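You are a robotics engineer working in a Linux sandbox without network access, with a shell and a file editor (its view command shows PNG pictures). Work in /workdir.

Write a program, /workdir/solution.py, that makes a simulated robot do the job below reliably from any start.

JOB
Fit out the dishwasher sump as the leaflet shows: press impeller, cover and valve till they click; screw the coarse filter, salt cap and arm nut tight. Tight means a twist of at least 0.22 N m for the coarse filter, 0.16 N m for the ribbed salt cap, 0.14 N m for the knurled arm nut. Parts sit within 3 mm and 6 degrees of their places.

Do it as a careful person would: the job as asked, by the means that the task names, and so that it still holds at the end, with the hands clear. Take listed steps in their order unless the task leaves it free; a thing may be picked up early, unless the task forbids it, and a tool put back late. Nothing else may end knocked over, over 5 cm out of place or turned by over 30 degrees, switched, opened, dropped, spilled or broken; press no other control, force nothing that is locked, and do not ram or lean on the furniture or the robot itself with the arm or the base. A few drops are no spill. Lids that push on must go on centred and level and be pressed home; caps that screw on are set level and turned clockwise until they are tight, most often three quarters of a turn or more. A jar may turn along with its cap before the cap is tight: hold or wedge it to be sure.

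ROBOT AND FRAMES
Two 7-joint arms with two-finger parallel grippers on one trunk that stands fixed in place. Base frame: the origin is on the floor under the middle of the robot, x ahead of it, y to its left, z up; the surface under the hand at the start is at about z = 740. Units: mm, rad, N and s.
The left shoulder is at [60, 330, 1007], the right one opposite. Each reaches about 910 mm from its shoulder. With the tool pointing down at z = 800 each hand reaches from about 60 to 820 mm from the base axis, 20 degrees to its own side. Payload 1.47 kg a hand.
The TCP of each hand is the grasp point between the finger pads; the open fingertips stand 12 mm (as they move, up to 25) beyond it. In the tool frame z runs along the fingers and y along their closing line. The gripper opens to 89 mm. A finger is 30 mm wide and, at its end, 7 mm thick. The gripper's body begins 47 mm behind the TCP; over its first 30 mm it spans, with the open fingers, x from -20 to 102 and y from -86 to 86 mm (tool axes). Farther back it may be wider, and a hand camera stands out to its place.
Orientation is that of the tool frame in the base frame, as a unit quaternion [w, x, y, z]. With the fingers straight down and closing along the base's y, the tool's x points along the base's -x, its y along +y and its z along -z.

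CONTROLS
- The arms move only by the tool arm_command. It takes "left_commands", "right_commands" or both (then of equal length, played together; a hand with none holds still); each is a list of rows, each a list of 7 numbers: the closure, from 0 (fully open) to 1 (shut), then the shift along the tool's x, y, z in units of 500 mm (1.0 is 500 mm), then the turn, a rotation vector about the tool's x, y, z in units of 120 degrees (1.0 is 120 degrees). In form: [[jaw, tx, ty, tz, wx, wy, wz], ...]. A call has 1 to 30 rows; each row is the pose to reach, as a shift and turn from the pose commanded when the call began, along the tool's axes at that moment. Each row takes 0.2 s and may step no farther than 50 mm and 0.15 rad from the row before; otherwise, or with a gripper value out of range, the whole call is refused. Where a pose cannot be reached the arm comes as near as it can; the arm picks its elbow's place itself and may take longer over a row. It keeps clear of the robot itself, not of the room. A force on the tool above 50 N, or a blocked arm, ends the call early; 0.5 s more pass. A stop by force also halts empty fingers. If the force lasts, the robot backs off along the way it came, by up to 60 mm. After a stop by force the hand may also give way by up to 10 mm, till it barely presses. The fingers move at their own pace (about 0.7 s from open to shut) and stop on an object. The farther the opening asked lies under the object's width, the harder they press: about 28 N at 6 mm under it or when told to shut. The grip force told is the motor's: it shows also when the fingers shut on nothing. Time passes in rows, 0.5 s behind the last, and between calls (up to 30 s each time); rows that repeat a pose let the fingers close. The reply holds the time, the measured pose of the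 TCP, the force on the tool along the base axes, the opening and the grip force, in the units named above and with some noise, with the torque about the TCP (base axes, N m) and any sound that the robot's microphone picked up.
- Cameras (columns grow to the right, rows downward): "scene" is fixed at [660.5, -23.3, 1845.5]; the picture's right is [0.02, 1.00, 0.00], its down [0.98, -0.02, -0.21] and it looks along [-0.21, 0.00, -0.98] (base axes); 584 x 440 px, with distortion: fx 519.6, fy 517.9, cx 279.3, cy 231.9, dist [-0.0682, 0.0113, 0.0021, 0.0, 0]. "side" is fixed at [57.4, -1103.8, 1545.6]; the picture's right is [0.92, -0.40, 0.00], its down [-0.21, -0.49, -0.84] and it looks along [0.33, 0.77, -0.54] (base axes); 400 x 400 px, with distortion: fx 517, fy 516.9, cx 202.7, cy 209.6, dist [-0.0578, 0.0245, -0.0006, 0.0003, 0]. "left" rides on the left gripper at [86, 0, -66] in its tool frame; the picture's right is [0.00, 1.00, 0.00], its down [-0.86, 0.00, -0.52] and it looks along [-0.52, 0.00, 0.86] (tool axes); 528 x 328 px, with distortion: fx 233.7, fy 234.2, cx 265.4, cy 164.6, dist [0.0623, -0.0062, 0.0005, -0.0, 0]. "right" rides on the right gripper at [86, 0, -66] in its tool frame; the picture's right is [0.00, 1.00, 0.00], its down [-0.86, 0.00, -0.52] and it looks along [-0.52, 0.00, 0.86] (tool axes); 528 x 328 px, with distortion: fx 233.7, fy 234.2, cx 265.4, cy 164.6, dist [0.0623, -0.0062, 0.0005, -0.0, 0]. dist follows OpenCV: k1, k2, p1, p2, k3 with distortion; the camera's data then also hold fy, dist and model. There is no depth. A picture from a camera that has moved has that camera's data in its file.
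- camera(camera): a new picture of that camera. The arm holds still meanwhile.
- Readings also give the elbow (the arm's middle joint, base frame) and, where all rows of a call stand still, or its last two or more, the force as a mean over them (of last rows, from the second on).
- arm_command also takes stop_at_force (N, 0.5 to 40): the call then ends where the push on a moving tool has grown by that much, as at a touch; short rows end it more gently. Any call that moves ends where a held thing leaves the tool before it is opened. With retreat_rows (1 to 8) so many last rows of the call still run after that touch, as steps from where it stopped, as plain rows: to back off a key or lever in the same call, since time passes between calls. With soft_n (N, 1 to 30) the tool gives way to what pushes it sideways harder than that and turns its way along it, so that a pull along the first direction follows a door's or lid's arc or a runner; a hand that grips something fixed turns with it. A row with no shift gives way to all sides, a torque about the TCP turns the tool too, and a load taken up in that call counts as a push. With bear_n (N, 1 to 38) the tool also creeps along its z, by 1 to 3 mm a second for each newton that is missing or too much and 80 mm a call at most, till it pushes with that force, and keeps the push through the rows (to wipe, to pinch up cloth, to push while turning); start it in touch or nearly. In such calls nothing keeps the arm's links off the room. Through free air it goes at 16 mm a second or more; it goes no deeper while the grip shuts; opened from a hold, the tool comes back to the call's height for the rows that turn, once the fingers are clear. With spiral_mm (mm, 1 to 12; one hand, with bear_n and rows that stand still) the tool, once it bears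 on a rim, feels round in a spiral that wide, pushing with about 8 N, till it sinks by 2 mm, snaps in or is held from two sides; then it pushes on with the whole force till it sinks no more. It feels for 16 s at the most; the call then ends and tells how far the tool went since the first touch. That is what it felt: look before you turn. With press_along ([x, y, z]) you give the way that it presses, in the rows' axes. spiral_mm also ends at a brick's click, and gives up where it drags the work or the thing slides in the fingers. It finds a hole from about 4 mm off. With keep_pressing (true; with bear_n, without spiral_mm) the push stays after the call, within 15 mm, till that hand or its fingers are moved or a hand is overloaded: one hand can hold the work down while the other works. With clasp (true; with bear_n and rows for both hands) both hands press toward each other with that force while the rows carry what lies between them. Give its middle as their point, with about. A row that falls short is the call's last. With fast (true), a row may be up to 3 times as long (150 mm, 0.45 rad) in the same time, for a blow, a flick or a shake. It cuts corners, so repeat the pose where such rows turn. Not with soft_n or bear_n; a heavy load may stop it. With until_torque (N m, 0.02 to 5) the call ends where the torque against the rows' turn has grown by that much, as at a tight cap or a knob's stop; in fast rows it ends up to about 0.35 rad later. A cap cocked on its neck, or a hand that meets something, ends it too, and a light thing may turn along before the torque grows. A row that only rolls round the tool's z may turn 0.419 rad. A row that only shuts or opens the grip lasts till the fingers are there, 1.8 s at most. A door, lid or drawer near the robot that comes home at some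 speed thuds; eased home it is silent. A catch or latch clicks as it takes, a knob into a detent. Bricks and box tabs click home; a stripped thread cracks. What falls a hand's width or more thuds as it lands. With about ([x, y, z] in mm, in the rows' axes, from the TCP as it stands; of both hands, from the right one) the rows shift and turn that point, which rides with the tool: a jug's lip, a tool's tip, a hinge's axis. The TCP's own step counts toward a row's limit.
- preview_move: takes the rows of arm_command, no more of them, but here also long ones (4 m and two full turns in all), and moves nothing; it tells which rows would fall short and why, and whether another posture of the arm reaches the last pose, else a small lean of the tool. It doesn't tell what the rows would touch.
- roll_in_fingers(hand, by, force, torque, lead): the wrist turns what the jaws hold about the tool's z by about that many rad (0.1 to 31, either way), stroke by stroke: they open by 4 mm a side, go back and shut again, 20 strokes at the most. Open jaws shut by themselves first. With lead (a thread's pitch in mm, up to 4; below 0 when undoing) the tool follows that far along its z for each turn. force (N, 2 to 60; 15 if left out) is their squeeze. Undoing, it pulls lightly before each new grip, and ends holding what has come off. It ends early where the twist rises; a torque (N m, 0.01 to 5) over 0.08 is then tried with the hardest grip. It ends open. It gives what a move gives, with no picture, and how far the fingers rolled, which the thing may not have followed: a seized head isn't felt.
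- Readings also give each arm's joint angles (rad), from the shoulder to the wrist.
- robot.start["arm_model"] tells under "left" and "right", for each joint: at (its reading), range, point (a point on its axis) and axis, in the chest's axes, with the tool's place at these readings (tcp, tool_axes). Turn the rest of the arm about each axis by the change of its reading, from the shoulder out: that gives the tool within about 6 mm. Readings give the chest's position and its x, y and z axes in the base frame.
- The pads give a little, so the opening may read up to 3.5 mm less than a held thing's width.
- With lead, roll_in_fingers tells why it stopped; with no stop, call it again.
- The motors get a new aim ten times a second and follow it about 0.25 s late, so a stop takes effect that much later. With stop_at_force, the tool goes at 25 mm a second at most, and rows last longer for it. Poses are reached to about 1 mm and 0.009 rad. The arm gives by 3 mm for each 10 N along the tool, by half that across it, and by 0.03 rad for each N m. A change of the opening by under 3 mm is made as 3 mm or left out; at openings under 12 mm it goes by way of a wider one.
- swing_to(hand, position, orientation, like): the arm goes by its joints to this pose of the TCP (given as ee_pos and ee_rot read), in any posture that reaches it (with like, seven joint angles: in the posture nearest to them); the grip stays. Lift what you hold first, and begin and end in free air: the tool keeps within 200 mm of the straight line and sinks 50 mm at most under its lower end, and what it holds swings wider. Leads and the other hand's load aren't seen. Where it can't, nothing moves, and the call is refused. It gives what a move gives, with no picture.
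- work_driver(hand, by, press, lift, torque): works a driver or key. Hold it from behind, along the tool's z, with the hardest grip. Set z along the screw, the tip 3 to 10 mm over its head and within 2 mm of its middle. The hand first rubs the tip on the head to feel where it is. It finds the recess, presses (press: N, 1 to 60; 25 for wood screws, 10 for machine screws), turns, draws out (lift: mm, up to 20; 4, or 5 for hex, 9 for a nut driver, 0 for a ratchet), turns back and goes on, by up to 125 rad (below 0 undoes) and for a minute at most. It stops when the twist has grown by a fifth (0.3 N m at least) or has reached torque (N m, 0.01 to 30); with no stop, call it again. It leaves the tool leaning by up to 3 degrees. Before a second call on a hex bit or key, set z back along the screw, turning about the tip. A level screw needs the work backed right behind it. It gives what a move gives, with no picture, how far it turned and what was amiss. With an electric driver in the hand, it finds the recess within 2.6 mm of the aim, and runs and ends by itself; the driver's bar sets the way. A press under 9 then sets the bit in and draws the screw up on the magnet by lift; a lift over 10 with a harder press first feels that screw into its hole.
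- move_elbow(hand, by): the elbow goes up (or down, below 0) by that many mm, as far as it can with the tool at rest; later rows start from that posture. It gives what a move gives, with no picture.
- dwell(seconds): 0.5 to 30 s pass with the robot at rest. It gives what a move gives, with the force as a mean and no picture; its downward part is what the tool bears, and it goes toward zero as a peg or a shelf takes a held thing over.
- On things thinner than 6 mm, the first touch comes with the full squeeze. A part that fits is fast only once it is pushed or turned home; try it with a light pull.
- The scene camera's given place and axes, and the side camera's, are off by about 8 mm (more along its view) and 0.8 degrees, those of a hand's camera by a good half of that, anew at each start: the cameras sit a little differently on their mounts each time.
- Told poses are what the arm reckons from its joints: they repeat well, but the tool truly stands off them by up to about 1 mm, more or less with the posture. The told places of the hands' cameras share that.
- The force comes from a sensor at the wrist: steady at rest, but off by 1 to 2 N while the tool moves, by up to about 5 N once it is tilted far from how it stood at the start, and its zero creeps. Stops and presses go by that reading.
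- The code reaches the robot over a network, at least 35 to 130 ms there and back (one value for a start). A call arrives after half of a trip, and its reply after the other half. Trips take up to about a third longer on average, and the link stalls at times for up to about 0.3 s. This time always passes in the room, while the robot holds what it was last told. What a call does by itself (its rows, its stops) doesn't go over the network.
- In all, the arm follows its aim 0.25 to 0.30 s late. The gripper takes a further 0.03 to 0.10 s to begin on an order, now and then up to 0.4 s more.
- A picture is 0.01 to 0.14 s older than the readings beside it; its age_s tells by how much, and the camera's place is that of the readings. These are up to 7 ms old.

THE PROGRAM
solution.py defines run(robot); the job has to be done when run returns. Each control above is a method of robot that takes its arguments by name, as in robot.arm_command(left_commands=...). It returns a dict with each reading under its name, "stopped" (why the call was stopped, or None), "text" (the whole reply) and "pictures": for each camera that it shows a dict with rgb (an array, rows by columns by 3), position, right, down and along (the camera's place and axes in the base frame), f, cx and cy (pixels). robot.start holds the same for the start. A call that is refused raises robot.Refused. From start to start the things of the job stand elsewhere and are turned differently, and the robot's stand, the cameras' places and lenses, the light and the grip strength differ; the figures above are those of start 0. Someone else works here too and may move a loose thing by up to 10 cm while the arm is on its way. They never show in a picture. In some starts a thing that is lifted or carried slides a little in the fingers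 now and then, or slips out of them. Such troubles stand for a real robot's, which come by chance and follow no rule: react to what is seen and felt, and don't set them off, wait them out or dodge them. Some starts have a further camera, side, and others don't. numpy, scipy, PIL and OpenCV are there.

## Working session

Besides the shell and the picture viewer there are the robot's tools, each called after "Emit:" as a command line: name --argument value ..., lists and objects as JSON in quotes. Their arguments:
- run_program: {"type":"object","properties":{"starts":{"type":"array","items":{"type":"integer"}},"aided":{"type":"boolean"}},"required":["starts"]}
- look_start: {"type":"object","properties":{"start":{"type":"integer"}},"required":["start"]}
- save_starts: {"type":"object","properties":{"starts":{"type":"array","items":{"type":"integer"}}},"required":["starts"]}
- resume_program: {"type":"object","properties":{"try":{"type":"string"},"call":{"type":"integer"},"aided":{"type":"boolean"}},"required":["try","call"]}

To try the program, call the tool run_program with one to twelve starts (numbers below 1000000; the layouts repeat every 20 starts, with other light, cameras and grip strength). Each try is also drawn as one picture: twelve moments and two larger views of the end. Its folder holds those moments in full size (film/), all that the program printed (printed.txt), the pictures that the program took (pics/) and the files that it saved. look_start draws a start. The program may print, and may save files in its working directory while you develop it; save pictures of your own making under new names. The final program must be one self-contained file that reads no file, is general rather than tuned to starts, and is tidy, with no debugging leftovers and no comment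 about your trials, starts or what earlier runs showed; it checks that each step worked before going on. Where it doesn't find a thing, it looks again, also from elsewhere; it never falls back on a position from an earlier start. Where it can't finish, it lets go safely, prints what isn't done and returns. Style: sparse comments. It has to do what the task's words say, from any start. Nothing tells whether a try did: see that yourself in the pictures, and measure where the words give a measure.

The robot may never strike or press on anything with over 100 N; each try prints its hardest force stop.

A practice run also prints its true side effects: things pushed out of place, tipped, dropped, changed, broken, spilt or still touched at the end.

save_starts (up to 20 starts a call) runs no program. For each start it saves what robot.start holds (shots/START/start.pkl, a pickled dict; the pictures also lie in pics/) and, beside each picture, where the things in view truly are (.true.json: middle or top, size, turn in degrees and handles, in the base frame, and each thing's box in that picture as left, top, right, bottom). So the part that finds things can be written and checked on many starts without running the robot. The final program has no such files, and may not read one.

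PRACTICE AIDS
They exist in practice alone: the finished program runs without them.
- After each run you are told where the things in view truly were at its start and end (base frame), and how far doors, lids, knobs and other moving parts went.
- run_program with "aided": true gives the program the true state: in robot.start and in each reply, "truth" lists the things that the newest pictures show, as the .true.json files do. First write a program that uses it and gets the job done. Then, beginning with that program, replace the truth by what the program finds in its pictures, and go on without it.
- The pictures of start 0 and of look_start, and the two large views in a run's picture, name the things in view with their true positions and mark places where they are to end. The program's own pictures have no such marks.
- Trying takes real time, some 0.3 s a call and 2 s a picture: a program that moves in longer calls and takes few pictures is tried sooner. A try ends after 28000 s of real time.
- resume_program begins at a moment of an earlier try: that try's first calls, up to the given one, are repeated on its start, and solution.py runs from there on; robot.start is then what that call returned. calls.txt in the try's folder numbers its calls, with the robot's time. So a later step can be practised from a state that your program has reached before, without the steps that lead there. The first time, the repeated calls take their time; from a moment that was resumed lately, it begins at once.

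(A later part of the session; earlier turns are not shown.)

```bash
cd /workdir/dev; cat src/b_vision.py src/c_arm.py
```

```text
def plan_gap(points, solid):
    """The distance in plan from an upright prism, given as (middle of top, yaw, half sizes, bottom)."""
    top, yaw, half, _ = solid
    local = (points - top) @ rot_z(yaw)
    if len(half) == 1:
        return flat(local) - half[0]
    return (np.abs(local[..., :2]) - half).max(axis=-1)


def chroma(rgb):
    total = rgb.sum(axis=-1) + 30
    return (rgb[..., 0] - rgb[..., 1]) / total, (rgb[..., 1] - rgb[..., 2]) / total


def is_blue(rgb):
    red, green = chroma(rgb)
    return (red < -0.035) & (green < -0.02) & (red + green < -0.08)


class View:
    """A picture and its camera; that of a hand also knows the tool's pose and hides the fingers."""

    def __init__(self, picture, arm=None):
        self.rgb = picture["rgb"].astype(np.float32)
        self.focal = np.array([picture["f"], picture.get("fy", picture["f"])])
        self.centre = np.array([picture["cx"], picture["cy"]])
        self.distortion = picture.get("dist", np.zeros(5))
        self.origin = np.array(picture["position"], float)
        self.axes = np.array([picture["right"], picture["down"], picture["along"]]).T
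        self.mount = np.zeros(6)
        self.frame = np.pad(np.ones(np.array(self.rgb.shape[:2]) - 10, np.uint8), 5)
        self.usable = self.frame.copy()
        blue = self.rgb[is_blue(self.rgb)]
        self.light = np.median(blue.mean(axis=1)) if len(blue) > 2000 else 80.0
        smooth = cv2.GaussianBlur(self.rgb, (0, 0), 0.7)
        self.faintest = np.clip(1.7 * np.percentile(np.linalg.norm(smooth[:, 2:] - smooth[:, :-2], axis=2), 30), 2, 4)
        if arm:
            self.mount, self.opening = arm.mount, arm.opening
            self.tool_rot = self.axes @ arm.camera_axes.T
            self.tool_pos = self.origin - self.tool_rot @ arm.camera_place - arm.bias * UP
            for side in (1, -1):
                finger = self.project(self.tool_pos + finger_points(arm.opening, side) @ self.tool_rot.T)
                hull = cv2.convexHull(finger.round().astype(np.int32))
                cv2.fillConvexPoly(self.usable, hull, 0)
                cv2.polylines(self.usable, [hull], True, 0, 7)

    def project(self, points, mount=None):
        mount = self.mount if mount is None else mount
        local = (points - self.origin - self.axes @ mount[:3]) @ (self.axes @ turned(mount[3:]))
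        x, y = (np.clip(local[..., k] / np.maximum(local[..., 2], 1), -2, 2) for k in (0, 1))
        k1, k2, p1, p2, k3 = self.distortion
        r2 = x * x + y * y
        held = np.minimum(r2, 2.5)
        gain = 1 + held * (k1 + held * (k2 + held * k3))
        return self.centre + self.focal * np.stack([x * gain + 2 * p1 * x * y + p2 * (r2 + 2 * x * x),
                                                    y * gain + 2 * p2 * x * y + p1 * (r2 + 2 * y * y)], axis=-1)

    def sample(self, pixels):
        """The colours at a 2D array of pixels, and whether each may be used."""
        pixels = pixels.astype(np.float32)
        return (cv2.remap(self.rgb, pixels, None, cv2.INTER_CUBIC, borderMode=cv2.BORDER_REPLICATE),
                cv2.remap(self.usable, pixels, None, cv2.INTER_NEAREST) > 0)

    def plan(self, xs, ys, height):
        """The picture as it would lie on a level plane."""
        return self.sample(self.project(np.stack(np.broadcast_arrays(xs[:, None], ys, height), axis=-1)))

    def shows(self, points, solids=()):
        pixels = self.project(points)[None].astype(np.float32)
        framed, free = (cv2.remap(mask, pixels, None, cv2.INTER_NEAREST)[0] > 0 for mask in (self.frame, self.usable))
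        seen = free | framed & (np.abs((points - self.tool_pos) @ self.tool_rot[:, 1]) < self.opening / 2 - 0.5)
        rise = (self.origin - points) / (self.origin - points)[:, 2:]
        for solid in solids:
            room = solid[0][2] - points[:, 2]
            heights = np.linspace(np.maximum(solid[3] - points[:, 2], 0), room, 6)
            crossed = (plan_gap(points + heights[..., None] * rise, solid) < 2).any(axis=0)
            seen &= ~(crossed & (room > 4.5))
        return seen

    def likeness(self, rgb, colour):
        features = np.stack([*chroma(rgb), np.log(np.maximum(rgb.mean(axis=-1), 5) / self.light)], axis=-1)
        middle, spread = COLOURS[colour]
        return np.exp(-0.5 * (((features - middle) / spread) ** 2).sum(axis=-1))

    def edges_near(self, points, tangents, window):
        """For each point the nearest marked edge across its tangent: pixel, normal, and if there is one."""
        pixels = self.project(points)
        normals = (self.project(points + 0.5 * tangents) - pixels)[:, ::-1] * (1, -1)
        normals /= np.linalg.norm(normals, axis=1, keepdims=True) + 1e-9
        steps = np.arange(-window - 2, window + 2.1, 0.5)
        across, along = pixels[:, None] + steps[:, None] * normals[:, None], normals[:, None, ::-1] * (1, -1)
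        left, middle, right = (self.sample(across + k * along)[0] for k in (-1, 0, 1))
        slope = np.linalg.norm(gaussian_filter1d(left + 2 * middle + right, 1.0, axis=1, order=1), axis=2) / 2
        skew = np.linalg.norm(gaussian_filter1d(left - right, 1.0, axis=1), axis=2)[:, 4:-4] / 2
        before, at, after = slope[:, 3:-5], slope[:, 4:-4], slope[:, 5:-3]
        peaks = (at >= before) & (at > after) & (at > self.faintest) & (skew < 0.4 * at)
        merit = peaks * np.sqrt(at) * np.exp(-(steps[4:-4] / window) ** 2)
        best = np.arange(len(points)), merit.argmax(axis=1)
        bend = np.minimum((before - 2 * at + after)[best], -1e-6)
        shift = steps[4:-4][best[1]] + 0.25 * (before - after)[best] / bend
        return pixels + shift[:, None] * normals, normals, merit.max(axis=1) > 0

    def match(self, shape, foot, rot, solids, window):
        """Pairs a shape's edge points with the picture's; also counts those in view and those facing it."""
        points, tangents, walls = (shape.edges @ rot.T).transpose(1, 0, 2)
        points = points + foot
        facing = (walls * (self.origin - points)).sum(axis=1) >= 25 * np.linalg.norm(walls, axis=1)
        own = [(foot + top * UP, heading(rot), half, foot[2] + low) for half, low, top in shape.bulk]
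        seen = facing & self.shows(points, [*solids, *own])
        pixels, normals, found = self.edges_near(points, tangents, window)
        return [a[seen & found] for a in (shape.edges[:, 0], pixels, normals)], seen.sum(), facing.sum()

    def misses(self, match, foot, rot, mount=None):
        model, pixels, normals = match
        return ((self.project(foot + model @ rot.T, mount) - pixels) * normals).sum(axis=1)

    def colours(self, shape, foot, rot, solids):
        patch = foot + shape.patch @ rot.T
        return self.likeness(self.sample(self.project(patch)[None])[0][0], shape.colour)[self.shows(patch, solids)]


@dataclass
class Sighting:
    foot: np.ndarray
    rot: np.ndarray
    shown: float = 0.0    # share of the thing's edges that lie in view
    support: float = 0.0  # share of those that the picture has
    colour: float = 0.0
    matches: tuple = None

    @property
    def yaw(self):
        return heading(self.rot)

    @property
    def tilt(self):
        return np.arccos(min(self.rot[2, 2], 1))

    @property
    def downhill(self):
        return np.arctan2(self.rot[1, 2], self.rot[0, 2])

    @property
    def score(self):
        return self.support * min(self.shown / 0.5, 1) * min(self.colour / 0.7, 1) ** 0.3


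def robust_solve(residuals, values, spread, scale):
    """Least squares that ignores outliers; each value is drawn toward zero, less the wider its spread."""
    values, free = values.copy(), np.flatnonzero(spread)
    for _ in range(4):
        miss = residuals(values)
        slopes = np.array([(residuals(values + 1e-4 * np.eye(len(values))[k]) - miss) / 1e-4 for k in free])
        weighted = slopes / (1 + (miss / scale) ** 2) / (2 * scale) ** 2
        pull = spread[free] ** -2.0
        values[free] -= np.linalg.solve(weighted @ slopes.T + np.diag(pull), weighted @ miss + pull * values[free])
    return values


def fit(views, shape, foot, rot, spread, solids=(), windows=(4, 3, 2, 1.5), pivot=0.0):
    """Moves a shape onto the edges in the views; spread is its freedom along and about its own axes."""
    def pose(values):
        new = rot @ turned(values[3:])
        return foot + rot @ (values[:3] + pivot * UP) - pivot * new[:, 2], new

    def residuals(values):
        return np.concatenate([view.misses(match, *pose(values)) for view, match in zip(views, matches)])

    values = np.zeros(6)
    for window in windows:
        matches, seen, facing = zip(*(view.match(shape, *pose(values), solids, window) for view in views))
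        if sum(len(match[0]) for match in matches) < 8:
            return Sighting(*pose(values), sum(seen) / sum(facing))
        values = robust_solve(residuals, values, np.array(spread, float), window / 5)
    colours = np.concatenate([view.colours(shape, *pose(values), solids) for view in views])
    return Sighting(*pose(values), sum(seen) / sum(facing), (np.abs(residuals(values)) < 0.8).sum() / sum(seen),
                    np.median(colours) if len(colours) else 0.0, matches)


def edge_maps(rgb, usable):
    """For eight directions, how well an edge at each cell runs that way."""
    dx, dy = np.gradient(cv2.GaussianBlur(rgb, (0, 0), 0.7), axis=(0, 1))
    twice = ((dx + 1j * dy) ** 2).sum(axis=2) * usable / ((dx * dx + dy * dy).sum(axis=2) + 60)
    return [cv2.GaussianBlur((-twice * np.exp(-1j * sector * np.pi / 4)).real.astype(np.float32), (0, 0), 0.8)
            for sector in range(8)]


def candidates(view, shape, middle, span, count=4, tilt=LEVEL):
    """Likely poses (foot, rot) of a shape at the height of middle and within span, so tilted and turned any way."""
    cell = max(1.0, shape.size / 40)
    margin = int(np.linalg.norm(shape.edges[:, 0], axis=1).max() / cell) + 2
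    xs, ys = (c + cell * np.arange(-int(s / cell) - margin, int(s / cell) + margin + 1) for c, s in zip(middle, span))
    edges = shape.edges[~shape.edges[:, 2].any(axis=1)]
    edges = edges[::len(edges) // 64 + 1]
    yaws = np.arange(0, (shape.period if tilt[2, 2] == 1 else 2 * np.pi) + 1e-6, 2 * cell / shape.size)
    rots = np.array([rot_z(yaw) @ tilt for yaw in yaws])
    points, tangents = (a @ rots.transpose(0, 2, 1) for a in (np.vstack([edges[:, 0], shape.patch]), edges[:, 1]))
    tangents -= tangents[..., 2:] * (view.origin - middle) / (view.origin - middle)[2]
    sectors = np.round(np.arctan2(tangents[..., 1], tangents[..., 0]) * 8 / np.pi).astype(int) % 8
    cells = np.round(points[..., :2] / cell).astype(int) + margin
    rows, columns = len(xs) - 2 * margin, len(ys) - 2 * margin
    outline, colour = np.zeros((2, len(yaws), (rows + 1) // 2, (columns + 1) // 2), np.float32)
    storeys = np.round(points[0, :, 2] / (3 * cell))
    for storey in np.unique(storeys):
        rgb, usable = view.plan(xs, ys, middle[2] + points[0, storeys == storey, 2].mean())
        directions, likeness = edge_maps(rgb, usable), view.likeness(rgb, shape.colour) * usable
        for k, n in product(range(len(yaws)), np.flatnonzero(storeys == storey)):
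            total, layer = (outline, directions[sectors[k, n]]) if n < len(edges) else (colour, likeness)
            i, j = cells[k, n]
            total[k] += layer[i:i + rows:2, j:j + columns:2]
    scores = outline * np.minimum(colour / len(shape.patch) + 0.05, 0.4)
    best, score, found = scores.argmax(axis=0), scores.max(axis=0), []
    for _ in range(count):
        i, j = np.unravel_index(score.argmax(), score.shape)
        found.append((np.array([xs[margin + 2 * i], ys[margin + 2 * j], middle[2]]), rots[best[i, j]]))
        score[max(i - 3, 0):i + 4, max(j - 3, 0):j + 4] = -np.inf
    return found


def calibrate(views, sightings, deck_height):
    """The hand camera's true seat on its mount, from views of the housing with the hand turned."""
    guess = np.r_[np.mean([s.foot[:2] for s in sightings], axis=0), deck_height]

    def residuals(values):
        origin, axes = guess + np.r_[values[6:8], 0], rot_z(sightings[0].yaw + values[8])
        return np.concatenate([v.misses(s.matches[0], origin, axes, values[:6]) for v, s in zip(views, sightings)])

    values = np.zeros(9)
    for scale in (5, 1, 0.4):
        values = robust_solve(residuals, values, np.array([4, 4, 4, 0.01, 0.01, 0.01, 20, 20, 0.1]), scale)
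    return values[:6], guess + np.r_[values[6:8], 0], sightings[0].yaw + values[8]


def find_board(views):
    """The blue board's middle and yaw, and the share of it that shows."""
    cell, height = 5.0, TABLE + BOARD_THICK
    grid = np.arange(-750, 751, cell)
    plans = [view.plan(grid + 550, grid, height) for view in views]
    blue = np.max([is_blue(rgb) & usable for rgb, usable in plans], axis=0).astype(np.float32)
    size = (2 * BOARD_HALF[::-1] / cell).astype(int) + 1
    results = []
    for yaw in np.radians(np.arange(-30, 31, 2)):
        spin = cv2.getRotationMatrix2D((len(grid) // 2, len(grid) // 2), -np.degrees(yaw), 1)
        straight = cv2.warpAffine(blue, spin, blue.shape)
        share = cv2.blur(straight, tuple(size - 4)) + cv2.blur(straight, tuple(size))
        score = cv2.GaussianBlur(share - cv2.blur(straight, tuple(size + 12)), (0, 0), 2)
        i, j = np.unravel_index(score.argmax(), score.shape)
        results.append((score[i, j], rot_z(yaw) @ [grid[i], grid[j], height] + [550, 0, 0], yaw, share[i, j] / 2))
    return max(results, key=lambda r: r[0])[1:]


def search(view, shape, middle, span, spread, solids=(), windows=(4, 3, 2, 1.5), known=()):
    """Sightings of an upright shape around middle and at known poses, the best first."""
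    sightings = [fit([view], shape, foot, rot, spread, solids, windows)
                 for foot, rot in [*candidates(view, shape, middle, span), *known]]
    return sorted(sightings, key=lambda s: -s.score)
class Linkage:
    """The arm's kinematics, to foresee where the elbow will go."""

    def __init__(self, start, side):
        model = start["arm_model"][side]
        origin, axes = np.array(start["chest position"]), np.array(start["chest axes"])
        self.zero = np.array(model["at"])
        self.points = np.array(model["point"]) @ axes + origin
        self.axes = np.array(model["axis"]) @ axes
        self.axes /= np.linalg.norm(self.axes, axis=1, keepdims=True)
        self.tcp = np.array(model["tcp"]) @ axes + origin
        self.tool = Rotation.from_matrix((np.array(model["tool_axes"]) @ axes).T).as_matrix()

    def forward(self, joints):
        rot, shift, points, axes = np.eye(3), np.zeros(3), [], []
        for point, axis, angle in zip(self.points, self.axes, joints - self.zero):
            points.append(rot @ point + shift)
            axes.append(rot @ axis)
            step = turned(axis * angle)
            shift, rot = shift + rot @ (point - step @ point), rot @ step
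        return rot @ self.tcp + shift, rot @ self.tool, np.array(points), np.array(axes)

    def solve(self, joints, pos, rot, locked=None):
        joints = np.array(joints, float)
        for _ in range(30):
            p, r, points, axes = self.forward(joints)
            miss = np.r_[pos - p, 300 * cv2.Rodrigues(rot @ r.T)[0].ravel()]
            if np.linalg.norm(miss) < 2:
                break
            jac = np.vstack([np.cross(axes, p - points).T, 300 * axes.T])
            if locked is not None:
                jac[:, locked] = 0
            step = np.linalg.solve(jac.T @ jac + 50 * np.eye(7), jac.T @ miss)
            joints += step / max(1, np.abs(step).max() / 0.2)
        return joints

    def outermost(self, joints, poses):
        """How far to its side the elbow's housing gets while the tool follows the poses."""
        reach = []
        for pos, rot in poses:
            joints = self.solve(joints, pos, rot)
            _, _, points, axes = self.forward(joints)
            reach.append(abs(points[3][1]) + 80 * abs(axes[3][1]) + 50)
        return max(reach)


class Arm:
    def __init__(self, robot, side):
        self.robot, self.side = robot, side
        self.sign = 1 if side == "left" else -1
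        self.linkage = Linkage(robot.start, side)
        self.shoulder = self.linkage.points[0]
        self.mount = np.zeros(6)
        self.bias = 0.0
        self.jaw = 0.0
        self.load, self.hold = None, None
        self.heard = ""
        self.read(robot.start)
        camera = View(robot.start["pictures"][side])
        self.camera_place = self.rot.T @ (camera.origin - self.pos)
        self.camera_axes = self.rot.T @ camera.axes

    def read(self, reply):
        def get(name):
            return np.array(reply[f"{self.side}_{name}"], float)

        self.reply = reply
        self.pos, self.joints = get("ee_pos") - self.bias * UP, get("joint angles")
        self.rot = Rotation.from_quat(np.roll(get("ee_rot"), -1)).as_matrix()
        self.force, self.torque = get("wrist_force"), get("torque")
        self.opening, self.squeeze = float(get("grip_width")), float(get("finger_force"))
        self.heard += "".join(t for t in reply["text"].splitlines() if t.startswith("heard"))
        return reply

    def bearing(self, pos):
        return np.arctan2(*(pos - self.shoulder)[1::-1])

    @property
    def yaw(self):
        """The camera's direction, counted on the turn that the wrist is on."""
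        rough = self.bearing(self.pos) + self.sign * self.joints[6]
        return rough + wrap(heading(self.rot) - rough)

    def ceiling(self, pos):
        """The greatest height at which the upright tool gets to this spot."""
        out = max(np.linalg.norm((pos - self.shoulder)[:2]) - 76, 0)
        return self.shoulder[2] - 247 + np.sqrt(max(643 ** 2 - out ** 2, 0))

    def within_reach(self, pos):
        pos = np.array(pos, float)
        while self.ceiling(pos) < pos[2]:
            pos -= rot_z(self.bearing(pos)) @ [5, 0, 0]
        return pos

    def look(self):
        return View(self.robot.camera(camera=self.side)["pictures"][self.side], self)

    def command(self, rows, **options):
        rows = [[float(v) for v in row] for row in rows]
        return self.read(self.robot.arm_command(**{f"{self.side}_commands": rows}, **options))

    def follow(self, poses, step=35.0, **options):
        """Runs through the poses in rows no longer than step; tells whether it got to the last."""
        poses = poses + poses[-1:]
        for _ in range(12):
            path = [(self.pos, self.rot)]
            for goal, axes in poses:
                (pos, rot), turn = path[-1], rotvec(path[-1][1].T @ axes)
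                count = int(max(np.linalg.norm(goal - pos) / step, np.linalg.norm(turn) / 0.14)) + 1
                path += [(pos + (goal - pos) * t, rot @ turned(turn * t)) for t in np.arange(1, count + 1) / count]
            rows = [np.r_[self.jaw, self.rot.T @ (p - self.pos) / 500, rotvec(self.rot.T @ r) / np.radians(120)]
                    for p, r in path[1:15]]
            stopped, poses = self.command(rows, **options)["stopped"], path[15:]
            if stopped and (self.load or "left the tool" not in stopped):
                return False
            if stopped:
                poses = path[min(range(len(rows) + 1), key=lambda k: np.linalg.norm(path[k][0] - self.pos)):]
            if not poses:
                return True
        return False

    def line(self, pos, rot=None, **options):
        return self.follow([(pos, self.rot if rot is None else rot)], **options)

    def nudge(self, way, force, steps, unloaded):
        """Small steps along way until the tool pushes with the force; it yields to what pushes it aside."""
        for _ in range(steps):
            felt = self.force - unloaded
            if -felt @ way > force:
                return
            self.line(self.pos + 0.8 * way + 0.15 * (felt - (felt @ way) * way))

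    def settle(self, pos, rot, within=0.6):
        """Closes in on a pose; the last misses are only halved, since the joints move in steps."""
        for _ in range(4):
            miss, turn = pos - self.pos, rotvec(self.rot.T @ rot)
            if np.linalg.norm(miss) < within and np.linalg.norm(turn) < 0.012:
                return
            if not self.line(pos - miss * 0.5 * (np.linalg.norm(miss) < 1.5),
                             rot if np.linalg.norm(turn) > 0.012 else self.rot @ turned(turn / 2), step=12):
                break
        if np.linalg.norm(pos - self.pos) > 2.5:
            raise Trouble(f"the {self.side} hand did not get to its place")

    def reach_down(self, pos, rot, within=0.6, slack=1.5):
        """Comes down gently where nothing should be in the way, or at most slack before the end."""
        if self.line(pos, rot, stop_at_force=7) or self.pos[2] < pos[2] + 1.5:
            self.settle(pos, rot, within)
        elif self.pos[2] > pos[2] + slack:
            self.rise(20)
            raise Trouble(f"the {self.side} hand met something")

    def rise(self, by):
        """Straight up, also out of a push that has left the arm's aim under the tool."""
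        goal = self.pos + by * UP
        for _ in range(3):
            if not self.line(goal, step=20):
                raise Trouble(f"the {self.side} hand was stopped as it rose")
            if self.pos[2] > goal[2] - 2:
                return

    def jaws(self, opening):
        self.jaw = float(np.clip(1 - opening / 89, 0, 1))
        self.command([[self.jaw] + [0] * 6])

    def open_for(self, part):
        """Has the next move open the jaws a little wider than the part."""
        self.jaw = 1 - (part.width + (8 if part.offset else 14)) / 89

    def holds(self, part, within=2):
        return abs(self.opening - part.width) < within and self.squeeze > 10

    def release(self):
        part, self.load = self.load, None
        self.bear(1, 3)
        self.jaws(part.width + 10)

    def bear(self, force, rows=6, **options):
        self.command([[self.jaw] + [0] * 6] * rows, bear_n=force, **options)

    def lower(self, height, force=6):
        """Creeps down until the tool bears, or is plainly under the height where it should."""
        for _ in range(4):
            before = self.pos[2]
            self.bear(force, int(np.clip((before - height) / (0.38 * force) + 4, 4, 30)))
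            if before - self.pos[2] < 0.7 or self.force[2] > force / 2 or self.pos[2] < height - 4:
                return

    def drag(self, shift, force):
        self.command([np.r_[self.jaw, self.rot.T @ shift * t / 500, 0, 0, 0] for t in np.linspace(0, 1, 10)], bear_n=force)

    def wiggle(self, size, force):
        """Shifts and turns a little to all sides while it pushes down."""
        phase = np.r_[np.linspace(0, 2 * np.pi, 25)[1:], 0, 0]
        self.command([[self.jaw, size * np.sin(3 * t) / 500, size * np.sin(4 * t) / 500, 0, 0, 0, 0.014 * np.sin(2 * t)]
                      for t in phase], bear_n=force)

    def twist(self, angle, torque, pace):
        """Turns clockwise with a light push; tells whether the twist rose to the torque."""
        turns = np.arange(pace, angle + pace, pace)[:30]
        self.command([[self.jaw, 0, 0, 0, 0, 0, t / np.radians(120)] for t in turns],
                     bear_n=4, until_torque=torque + max(self.torque[2], 0))
        return "torque" in (self.reply["stopped"] or "")

    def tuck_elbow(self, poses, limit):
        """Swivels the elbow first if the poses would take it out beyond the limit."""
        if self.linkage.outermost(self.joints, poses) <= limit:
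            return
        postures = []
        for swivel in (0.0, -0.3, 0.3, -0.6):
            guess = self.joints + (self.joints[2] - swivel) * np.array([1, 0, -1, 0, 0, 0, 0])
            postures.append(self.linkage.solve(guess, self.pos, self.rot, locked=2))
        best = min(postures, key=lambda q: max(self.linkage.outermost(q, poses), limit - 10))
        if abs(best[2] - self.joints[2]) > 0.08:
            self.read(self.robot.swing_to(
                hand=self.side, position=(self.pos + self.bias * UP).tolist(), like=best.tolist(),
                orientation=np.roll(Rotation.from_matrix(self.rot).as_quat(), 1).tolist()))
```

```bash
cd /workdir/dev; cat src/d_bench.py src/e_lookout.py
```

```text
class Bench:
    """What stands where, and hand poses and paths that keep clear of it."""

    def __init__(self, parts):
        self.parts = parts
        self.board, self.board_yaw = None, 0.0
        self.deck, self.deck_yaw = None, 0.0
        self.rests = []

    @property
    def floor(self):
        return self.deck[2] - DECK_HEIGHT

    def levels(self, part):
        """The heights at which a loose part may lie."""
        return self.floor + np.unique([-BOARD_THICK, 0, part.stand, DECK_HEIGHT])

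    def on_deck(self, place, height=0.0):
        return self.deck + rot_z(self.deck_yaw) @ np.r_[place, height]

    def on_board(self, points):
        return (points - self.board) @ rot_z(self.board_yaw)

    def move_deck(self, middle, yaw):
        self.deck[:2], turn = middle[:2], wrap(yaw - self.deck_yaw)
        self.deck_yaw += turn
        for part in self.parts:
            if part.placed:
                part.foot, part.yaw = self.on_deck(part.place, part.seat), part.yaw + turn

    def housing_shape(self):
        """The housing with the round parts that it already holds."""
        edges = [p.shape.edges + [np.r_[p.place, p.seat], np.zeros(3), np.zeros(3)]
                 for p in self.parts if p.fitted and p.fit != "lay" and not p.shape.period]
        return Shape([HOUSING.edges] + edges, HOUSING.colour, (55, 0), HOUSING.period)

    def solids(self, without=()):
        fixed = [((0, 0), 0, DECK_HALF), ((25, -141), -12, (12, 12)), (SUMP, 4, (46, 62)), (WELL, 8, (22,)),
                 (NECK, 18, (22,)), (TOWER, 34, (18,)), (TOWER, 59, (7,)), (TOWER, 73, (4,))]
        return ([(self.on_deck(place, top), self.deck_yaw, half, self.floor) for place, top, half in fixed]
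                + [p.solid(p.foot, p.yaw) for p in self.parts if p.foot is not None and p not in without])

    def taken(self, foot, part, without):
        """Whether something else is known to stand on the board where the part seems to be."""
        return any(plan_gap(foot, s) < min(part.half) / 2 and s[3] < self.floor + 30 for s in self.solids(without))

    def mistaken(self, part, foot):
        """Whether another part of about its size is known to be where the part seems to be."""
        return any(np.linalg.norm(p.foot + (p.height - part.height) * UP - foot) < 12
                   for p in self.parts if p.foot is not None and abs(p.shape.size - part.shape.size) < 6)

    def clearance(self, points, without=()):
        """The least gap to the things, to the leaflet behind the board and to the walls beside it."""
        local = self.on_board(points)
        gaps = [BOARD_HALF[0] + 25 + 0.6 * (points[:, 2] - TABLE) - local[:, 0],
                BOARD_HALF[1] + 130 - np.abs(local[:, 1])]
        gaps += [np.maximum(plan_gap(points, s), points[:, 2] - s[0][2]) for s in self.solids(without)]
        return min(gap.min() for gap in gaps)

    def clear_height(self, arm, spot, rot):
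        """The height of the TCP at which the hand and its load graze what stands at this spot."""
        body = [hand_points(arm.opening), hand_points(89 * (1 - arm.jaw))]
        if arm.load:
            body.append(arm.hold + arm.load.footprint @ PART_IN_TOOL)
        points = np.r_[spot[:2], 0] + np.vstack(body) @ rot.T
        heights = [self.floor - points[:, 2].min()]
        for solid in self.solids([arm.load]):
            near = plan_gap(points, solid) < 22
            if near.any():
                heights.append(solid[0][2] - points[near, 2].min())
        return max(heights)

    def travel(self, arm, pos, yaw):
        """Up, across at a height that clears everything, and down to the pose."""
        start, start_yaw = arm.pos, arm.yaw
        count = int(max(flat(pos - start) / 30, abs(yaw - start_yaw) / 0.13)) + 1
        share = np.arange(count + 1) / count
        spots = start + share[:, None] * (pos - start)
        rots = [tool(start_yaw + t * (yaw - start_yaw)) for t in share]
        needed = np.array([self.clear_height(arm, s, r) for s, r in zip(spots, rots)])
        tallest = max([0] + [p.height for p in self.parts if not p.placed and p is not arm.load])
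        hanging = arm.hold[2] if arm.load else fingertip(0)
        height = max(needed.max() + 15, self.floor + tallest + hanging + 8, min(start[2], pos[2]))
        level = np.linspace(max(start[2], height), max(pos[2], height), count + 1)
        level = np.maximum(np.minimum(level, [arm.ceiling(s) for s in spots]), needed + 6)
        poses = [(np.r_[s[:2], z], r) for s, z, r in zip(spots, level, rots)]
        if level[0] > start[2] + 2:
            arm.rise(level[0] - start[2])
        arm.tuck_elbow(poses[1::2] + [(pos, rots[-1])], arm.sign * self.board[1] + BOARD_HALF[1] + 140)
        if not arm.follow(poses[1:] + poses[-1:] + [(pos, rots[-1])]):
            raise Trouble(f"the {arm.side} hand was stopped on its way")
        if np.linalg.norm(arm.pos - pos) > 3:
            arm.settle(pos, rots[-1], within=2)

    def best_yaw(self, arm, foot, part=None, key=None, tilt=LEVEL):
        """(gap, yaw) for the open hand at a part's foot; with key, the fingers close along that."""
        middle = arm.bearing(foot)
        if key is None:
            options = middle + np.radians(np.arange(-135, 136, 15))
        else:
            options = [y for y in wrap(key) + np.pi * (np.arange(-3, 3) + 0.5) if abs(y - middle) < 2.6]
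        body = hand_points(part.width + 14) - (0, part.offset, part.depth) if part else hand_points(0) - 24 * UP
        gaps = [(self.clearance(foot + body @ (tilt @ tool(y)).T, [part]), y) for y in options]
        return max(gaps, key=lambda g: min(g[0], 10) - abs(g[1] - arm.yaw) + 10 * tilt[2] @ tool(g[1])[:, 0])

    def free_spot(self, arms, near, part=None):
        """A place on the board where these hands can set the part down and take it, or touch the board."""
        room = part.footprint if part else ring(15, 0)[:, 0]
        xs, ys = (np.arange(-h + r + 8, h - r - 7, 12) for h, r in zip(BOARD_HALF, room.max(axis=0)))
        grid = np.stack(np.broadcast_arrays(xs[:, None], ys, 0), axis=-1).reshape(-1, 3)
        spots = self.board + grid @ rot_z(self.board_yaw).T
        covered = spots[:, None] + room @ rot_z(self.board_yaw).T
        gaps = np.min([plan_gap(covered, s).min(axis=1) for s in self.solids([part]) + self.rests], axis=0)
        key = self.board_yaw if part and part.shape.period else None
        for spot in sorted(spots[gaps > 14], key=lambda s: flat(s - near)):
            if all(self.reaches(a, spot + 130 * UP) and self.best_yaw(a, spot, part, key)[0] > 8 for a in arms):
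                return spot
        raise Trouble("there is no free spot on the board")

    def reaches(self, arm, pos):
        return arm.ceiling(pos) > pos[2] and arm.sign * self.on_board(pos)[1] > -170
class Lookout:
    """Finds the board, the housing and the parts, and keeps the bench's record of them true."""

    def __init__(self, robot, arms, bench):
        self.robot, self.arms, self.bench = robot, arms, bench

    def park(self, arm):
        """To the end of the board, looking along it."""
        spot = arm.within_reach(self.bench.board + rot_z(self.bench.board_yaw) @ [0, arm.sign * 335, 195])
        if np.linalg.norm(arm.pos - spot) > 10:
            self.bench.travel(arm, spot, arm.sign * np.pi / 2)

    def go(self, arm, pos, yaw):
        self.park(self.arms[arm is self.arms[0]])
        self.bench.travel(arm, pos, yaw)

    def look_from(self, arm, pos, yaw):
        pos = np.r_[pos[:2], max(pos[2], self.bench.clear_height(arm, pos, tool(yaw)) + 15)]
        self.go(arm, arm.within_reach(pos), yaw)
        return arm.look()

    def find_bench(self):
        bench = self.bench
        views = [View(picture) for picture in self.robot.start["pictures"].values()]
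        for turn in (0.8, 0.8, 0):
            board, yaw, share = find_board(views)
            if share > 0.5:
                bench.board, bench.board_yaw = board, yaw
                bench.deck, bench.deck_yaw = board + DECK_HEIGHT * UP, yaw
                return
            for arm in self.arms if turn else ():
                arm.line(arm.pos, tool(arm.yaw - turn * np.sign(arm.yaw)))
                views += [arm.look(), View(self.robot.camera(camera="scene")["pictures"]["scene"])]
        raise Trouble("the kit board is not to be seen")

    def survey(self):
        bench, options = self.bench, []
        if bench.board is None:
            self.find_bench()
        for arm in self.arms[::-1]:
            arm.jaw = 0.0
            self.calibrate(arm)
            self.park(arm)
            view, half = arm.look(), bench.board + rot_z(bench.board_yaw) @ [0, arm.sign * 260, 0]
            for part in bench.parts:
                options += self.sightings(view, part, half, (180, 190))
        for part in self.assign(options, bench.parts):
            part.lost_at = bench.board
            with suppress(Trouble):
                self.hunt(part, bench.board)
        bench.rests = [p.solid(p.foot, p.yaw) for p in bench.parts if p.stand and p.foot is not None]
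        for arm in self.arms[::-1]:
            self.touch_board(arm)

    def calibrate(self, arm):
        """Finds the housing and, from its looks with the hand turned, how the camera sits."""
        bench, views, sightings = self.bench, [], []
        for height, turn in ((150, -1.6), (115, 1.6), (190, 0.8), (190, -2.2), (130, 0)):
            pos = arm.within_reach(bench.deck + height * UP)
            self.go(arm, pos, arm.bearing(pos) + arm.sign * turn)
            view = arm.look()
            best = max((search(view, HOUSING, bench.deck + dz * UP, (120, 120), (20, 20, 6, 0.015, 0.015, 0.1),
                               windows=(7, 5, 4, 3, 2))[0] for dz in (-8, 0, 8)), key=lambda s: s.score)
            if best.score < 0.6:
                continue
            views.append(view)
            sightings.append(best)
            bench.move_deck(best.foot, best.yaw)
            if len(views) < 2:
                continue
            for _ in range(2):
                arm.mount[:], middle, yaw = calibrate(views, sightings, bench.deck[2])
                bench.move_deck(middle, yaw)
                sightings = [fit([v], HOUSING, bench.deck, rot_z(yaw), (2, 2, 1, 0.003, 0.003, 0.01), bench.solids(),
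                                 (3, 2, 1.5)) for v in views]
            if min(s.support for s in sightings) > 0.65:
                return
            views, sightings = views[-1:], [best]
        raise Trouble("the housing is not to be seen")

    def touch_board(self, arm):
        """Learns how far the arm's told height is off."""
        bench = self.bench
        spot = bench.free_spot([arm], bench.board + rot_z(bench.board_yaw) @ [-30, arm.sign * 170, 0])
        arm.jaw = 1.0
        self.review(self.look_from(arm, spot + 110 * UP, bench.best_yaw(arm, spot)[1]))
        spot = bench.free_spot([arm], spot)
        self.go(arm, spot + (fingertip(0) + 14) * UP, bench.best_yaw(arm, spot)[1])
        arm.lower(spot[2] + fingertip(0))
        bias = arm.pos[2] - fingertip(0) - bench.floor
        arm.rise(25)
        if abs(bias) > 10:
            raise Trouble("the board is not where it seemed to be")
        arm.bias += bias
        arm.pos = arm.pos - bias * UP

    def follow_housing(self, view, extra=()):
        """Brings the housing's pose up to date from this view; tells whether it shows there."""
        bench, shape = self.bench, self.bench.housing_shape()
        known = bench.deck.copy(), bench.deck_yaw

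        def trial(foot, yaw, freedom, windows):
            bench.move_deck(foot, yaw)
            spread = (2 * freedom, 2 * freedom, 0.3, 0.002, 0.002, 0.015 * freedom)
            return fit([view], shape, foot, rot_z(yaw), spread, bench.solids() + list(extra), windows)

        seen = max((trial(known[0] + (x, y, 0), known[1], 1, (5, 3, 2, 1.5))
                    for x, y in ((0, 0), (2.5, 0), (-2.5, 0), (0, 2.5), (0, -2.5))), key=lambda s: s.support)
        if seen.support < 0.6:
            seen = max([seen] + [trial(foot, heading(rot), 3, (7, 5, 3, 2, 1.5)) for foot, rot
                                 in candidates(view, shape, known[0], (110, 110))], key=lambda s: s.support)
        found = seen.support > 0.6 or seen.support > 0.5 and seen.shown > 0.3
        bench.move_deck(*((seen.foot, seen.yaw) if found else known))
        return found

    def sightings(self, view, part, middle, span):
        """Likely places of the part on the board around middle."""
        return [(seen, part) for level in {0, part.stand}
                for seen in search(view, part.shape, np.r_[middle[:2], self.bench.floor + level], span,
                                   (3, 3, 4, 0, 0, part.shape.spin)) if seen.score > 0.5]

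    def assign(self, options, parts):
        """Gives each part the best of its sightings that no other thing takes up; returns those left over."""
        left = list(parts)
        for seen, part in sorted(options, key=lambda o: -o[0].score):
            if part in left and not self.bench.taken(seen.foot, part, left):
                part.foot, part.yaw = seen.foot, seen.yaw
                left.remove(part)
        return left

    def review(self, view):
        """Follows the loose parts that this view shows to have moved."""
        bench, moved = self.bench, []
        for part in bench.parts:
            if part.foot is not None and not part.placed:
                seen = fit([view], part.shape, part.foot, rot_z(part.yaw), (3, 3, 3, 0, 0, part.shape.spin),
                           bench.solids([part]), (6, 4, 3, 2, 1.5))
                if seen.shown > 0.6 and seen.score < 0.45:
                    moved.append(part)
        self.assign([s for p in moved for s in self.sightings(view, p, p.foot, (115, 115))], moved)

    def in_place(self, view, part, level):
        """The best sighting of the part in its place on the housing, at about this level."""
        bench, shape = self.bench, part.shape
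        foot, spread = bench.on_deck(part.place, level), (2, 2, 3, 0.05, 0.05, shape.spin)
        solids = bench.solids(bench.parts[:bench.parts.index(part) + 1] if part.place == SUMP else [part])
        return max((fit([view], shape, foot, rot_z(bench.deck_yaw + turn), spread, solids)
                    for turn in np.arange(0, shape.period + 0.01, 6 / shape.size)), key=lambda s: s.score)

    def sits(self, view, part):
        """Whether the view shows the laid part right in its place."""
        seat, grid = self.bench.on_deck(part.place, part.seat), np.arange(-42, 43.0)
        if part.offset:
            rgb, usable = view.plan(seat[0] + grid, seat[1] + grid, seat[2] + 2)
            radii = np.hypot(grid, grid[:, None])[usable & (view.likeness(rgb, part.shape.colour) > 0.3)]
            return len(radii) > 200 and np.mean(np.abs(radii - flat(part.shape.patch[0])) > 7) < 0.06
        seen = self.in_place(view, part, part.seat)
        return (seen.score > 0.45 and np.linalg.norm(seen.foot - seat) < 2.8 and seen.tilt * min(part.half) < 1.5
                and abs(wrap(seen.yaw - self.bench.deck_yaw, np.pi)) < 0.06)

    def poses(self, views, part, middle):
        """Likely poses of a part that may lie on something or lean on it, the best first."""
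        bench, shape, solids, guesses = self.bench, part.shape, self.bench.solids([part]), []
        for view, axis, angle, level in product(views, LEVEL[:1 + bool(shape.period)], (0, 0.2, 0.45), (0, 50, 75, 110)):
            tilt = turned(axis * angle)
            height = bench.floor + level - (part.footprint @ tilt.T)[:, 2].min()
            guesses += [fit([view], shape, foot, rot, (4, 4, 12, 0.15, 0.15, shape.spin), solids, (6, 4, 3, 2))
                        for foot, rot in candidates(view, shape, np.r_[middle[:2], height], (170, 170), 2, tilt)]
        guesses = sorted((s for s in guesses if not bench.mistaken(part, s.foot)), key=lambda s: -s.score)
        sightings = [fit(views, shape, s.foot, s.rot, (4, 4, 8, 0.2, 0.2, shape.spin), solids, (8, 6, 5, 4, 3, 2, 1.5))
                     for s in guesses[:14]]
        return sorted((s for s in sightings if s.score > 0.5 and s.tilt < 0.7), key=lambda s: -s.score)

    def hunt(self, part, near):
        """Looks for a part around near, then all over the board; returns its sighting if it lies askew."""
        bench, part.placed = self.bench, False
        stations = [near] + [bench.board + rot_z(bench.board_yaw) @ [x, y, 0] for x in (-70, 70) for y in (0, -280, 280)]
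        for _ in range(len(stations)):
            middle, views, part.foot = stations.pop(0), [], None
            arm = min(self.arms, key=lambda a: flat(middle - a.shoulder))
            pos, arm.jaw = np.r_[middle[:2], bench.floor + 190], 0.0
            for turn in (1.2, -1.2):
                views.append(self.look_from(arm, pos, arm.bearing(pos) + arm.sign * turn))
                self.review(views[-1])
                if flat(middle - bench.deck) < 200 and self.follow_housing(views[-1]) and self.landed(views[-1], part):
                    return None
            for seen in self.poses(views, part, middle)[:1]:
                part.foot, part.yaw = seen.foot, seen.yaw
                if flat(seen.foot - middle) > 80:
                    stations.insert(0, seen.foot)
                elif seen.tilt > 0.07 or bench.best_yaw(arm, part.foot, part, part.key)[0] < -2.5:
                    return seen
                else:
                    with suppress(Trouble):
                        return self.locate(arm, part)
        part.foot = None
        raise Trouble(f"the {part.name} is not to be seen")

    def landed(self, view, part):
        """Whether a lost part has ended up in its place; the flat filter has to be felt for that."""
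        seen = self.in_place(view, part, min(part.rest, part.seat + 7))
        if not part.stand and (self.sits(view, part) if part.fit == "lay" else seen.score > 0.6):
            part.foot, part.yaw, part.placed = seen.foot, seen.yaw, True
        return part.placed

    def locate(self, arm, part):
        """Takes a close look at the part, which leaves the open hand just above it."""
        bench = self.bench
        arm.open_for(part)
        for _ in range(3):
            aim = part.foot
            view = self.look_from(arm, aim + (part.height + 70) * UP, bench.best_yaw(arm, aim, part, part.key)[1])
            self.review(view)
            if flat(part.foot - aim) > 10:
                continue
            solids, spin = bench.solids([part]), part.shape.spin
            seen = search(view, part.shape, aim, (20, 20), (3, 3, 4, 0, 0, spin), solids, known=[(aim, rot_z(part.yaw))])[0]
            if seen.score < 0.48:
                break
            rise = min(bench.levels(part) - seen.foot[2], key=abs)
            if abs(rise) < 8:
                foot = seen.foot + (view.origin - seen.foot) * rise / (view.origin - seen.foot)[2]
                level = fit([view], part.shape, foot, seen.rot, (3, 3, 0, 0, 0, spin), solids)
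                seen = level if level.support > seen.support - 0.15 else seen
            part.foot, part.yaw = seen.foot, seen.yaw
            if flat(part.foot - aim) < 10:
                return
        raise Trouble(f"the {part.name} is not where it was")

    def line_up(self, arm):
        """Sees how the held part hangs and where the housing is; returns the part's turn in the fingers."""
        view, part = arm.look(), arm.load
        rot, foot = view.tool_rot @ PART_IN_TOOL, view.tool_pos + view.tool_rot @ arm.hold
        windows, spin = (6, 4, 3, 2, 1.5), part.shape.spin / 2
        loose = fit([view], part.shape, foot, rot, (1.5, 3, 4, 0.1, 0.03, spin), (), windows, part.grip)
        tight, *slid = (fit([view], part.shape, foot + slide * UP, rot, (1, 2 if part.offset else 0, 3, 0, 0, spin), (),
                            windows) for slide in (0, -6, 5))
        tight = max([tight] + [s for s in slid if s.support > tight.support + 0.1], key=lambda s: s.support)
        if not self.follow_housing(view, [part.solid(tight.foot, tight.yaw)]):
            raise Trouble("the housing is not to be seen")
        if loose.support > max(tight.support + 0.15, 0.65) and loose.tilt > 0.15:
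            raise Trouble(f"the {part.name} has tipped in the fingers")
        if tight.support < 0.3:
            return 0.0
        hold = view.tool_rot.T @ (tight.foot - view.tool_pos)
        arm.hold = hold if abs(hold[2] - arm.hold[2]) > 3.3 else np.r_[hold[:2], arm.hold[2]]
        return rotvec(rot.T @ tight.rot)[2]
```

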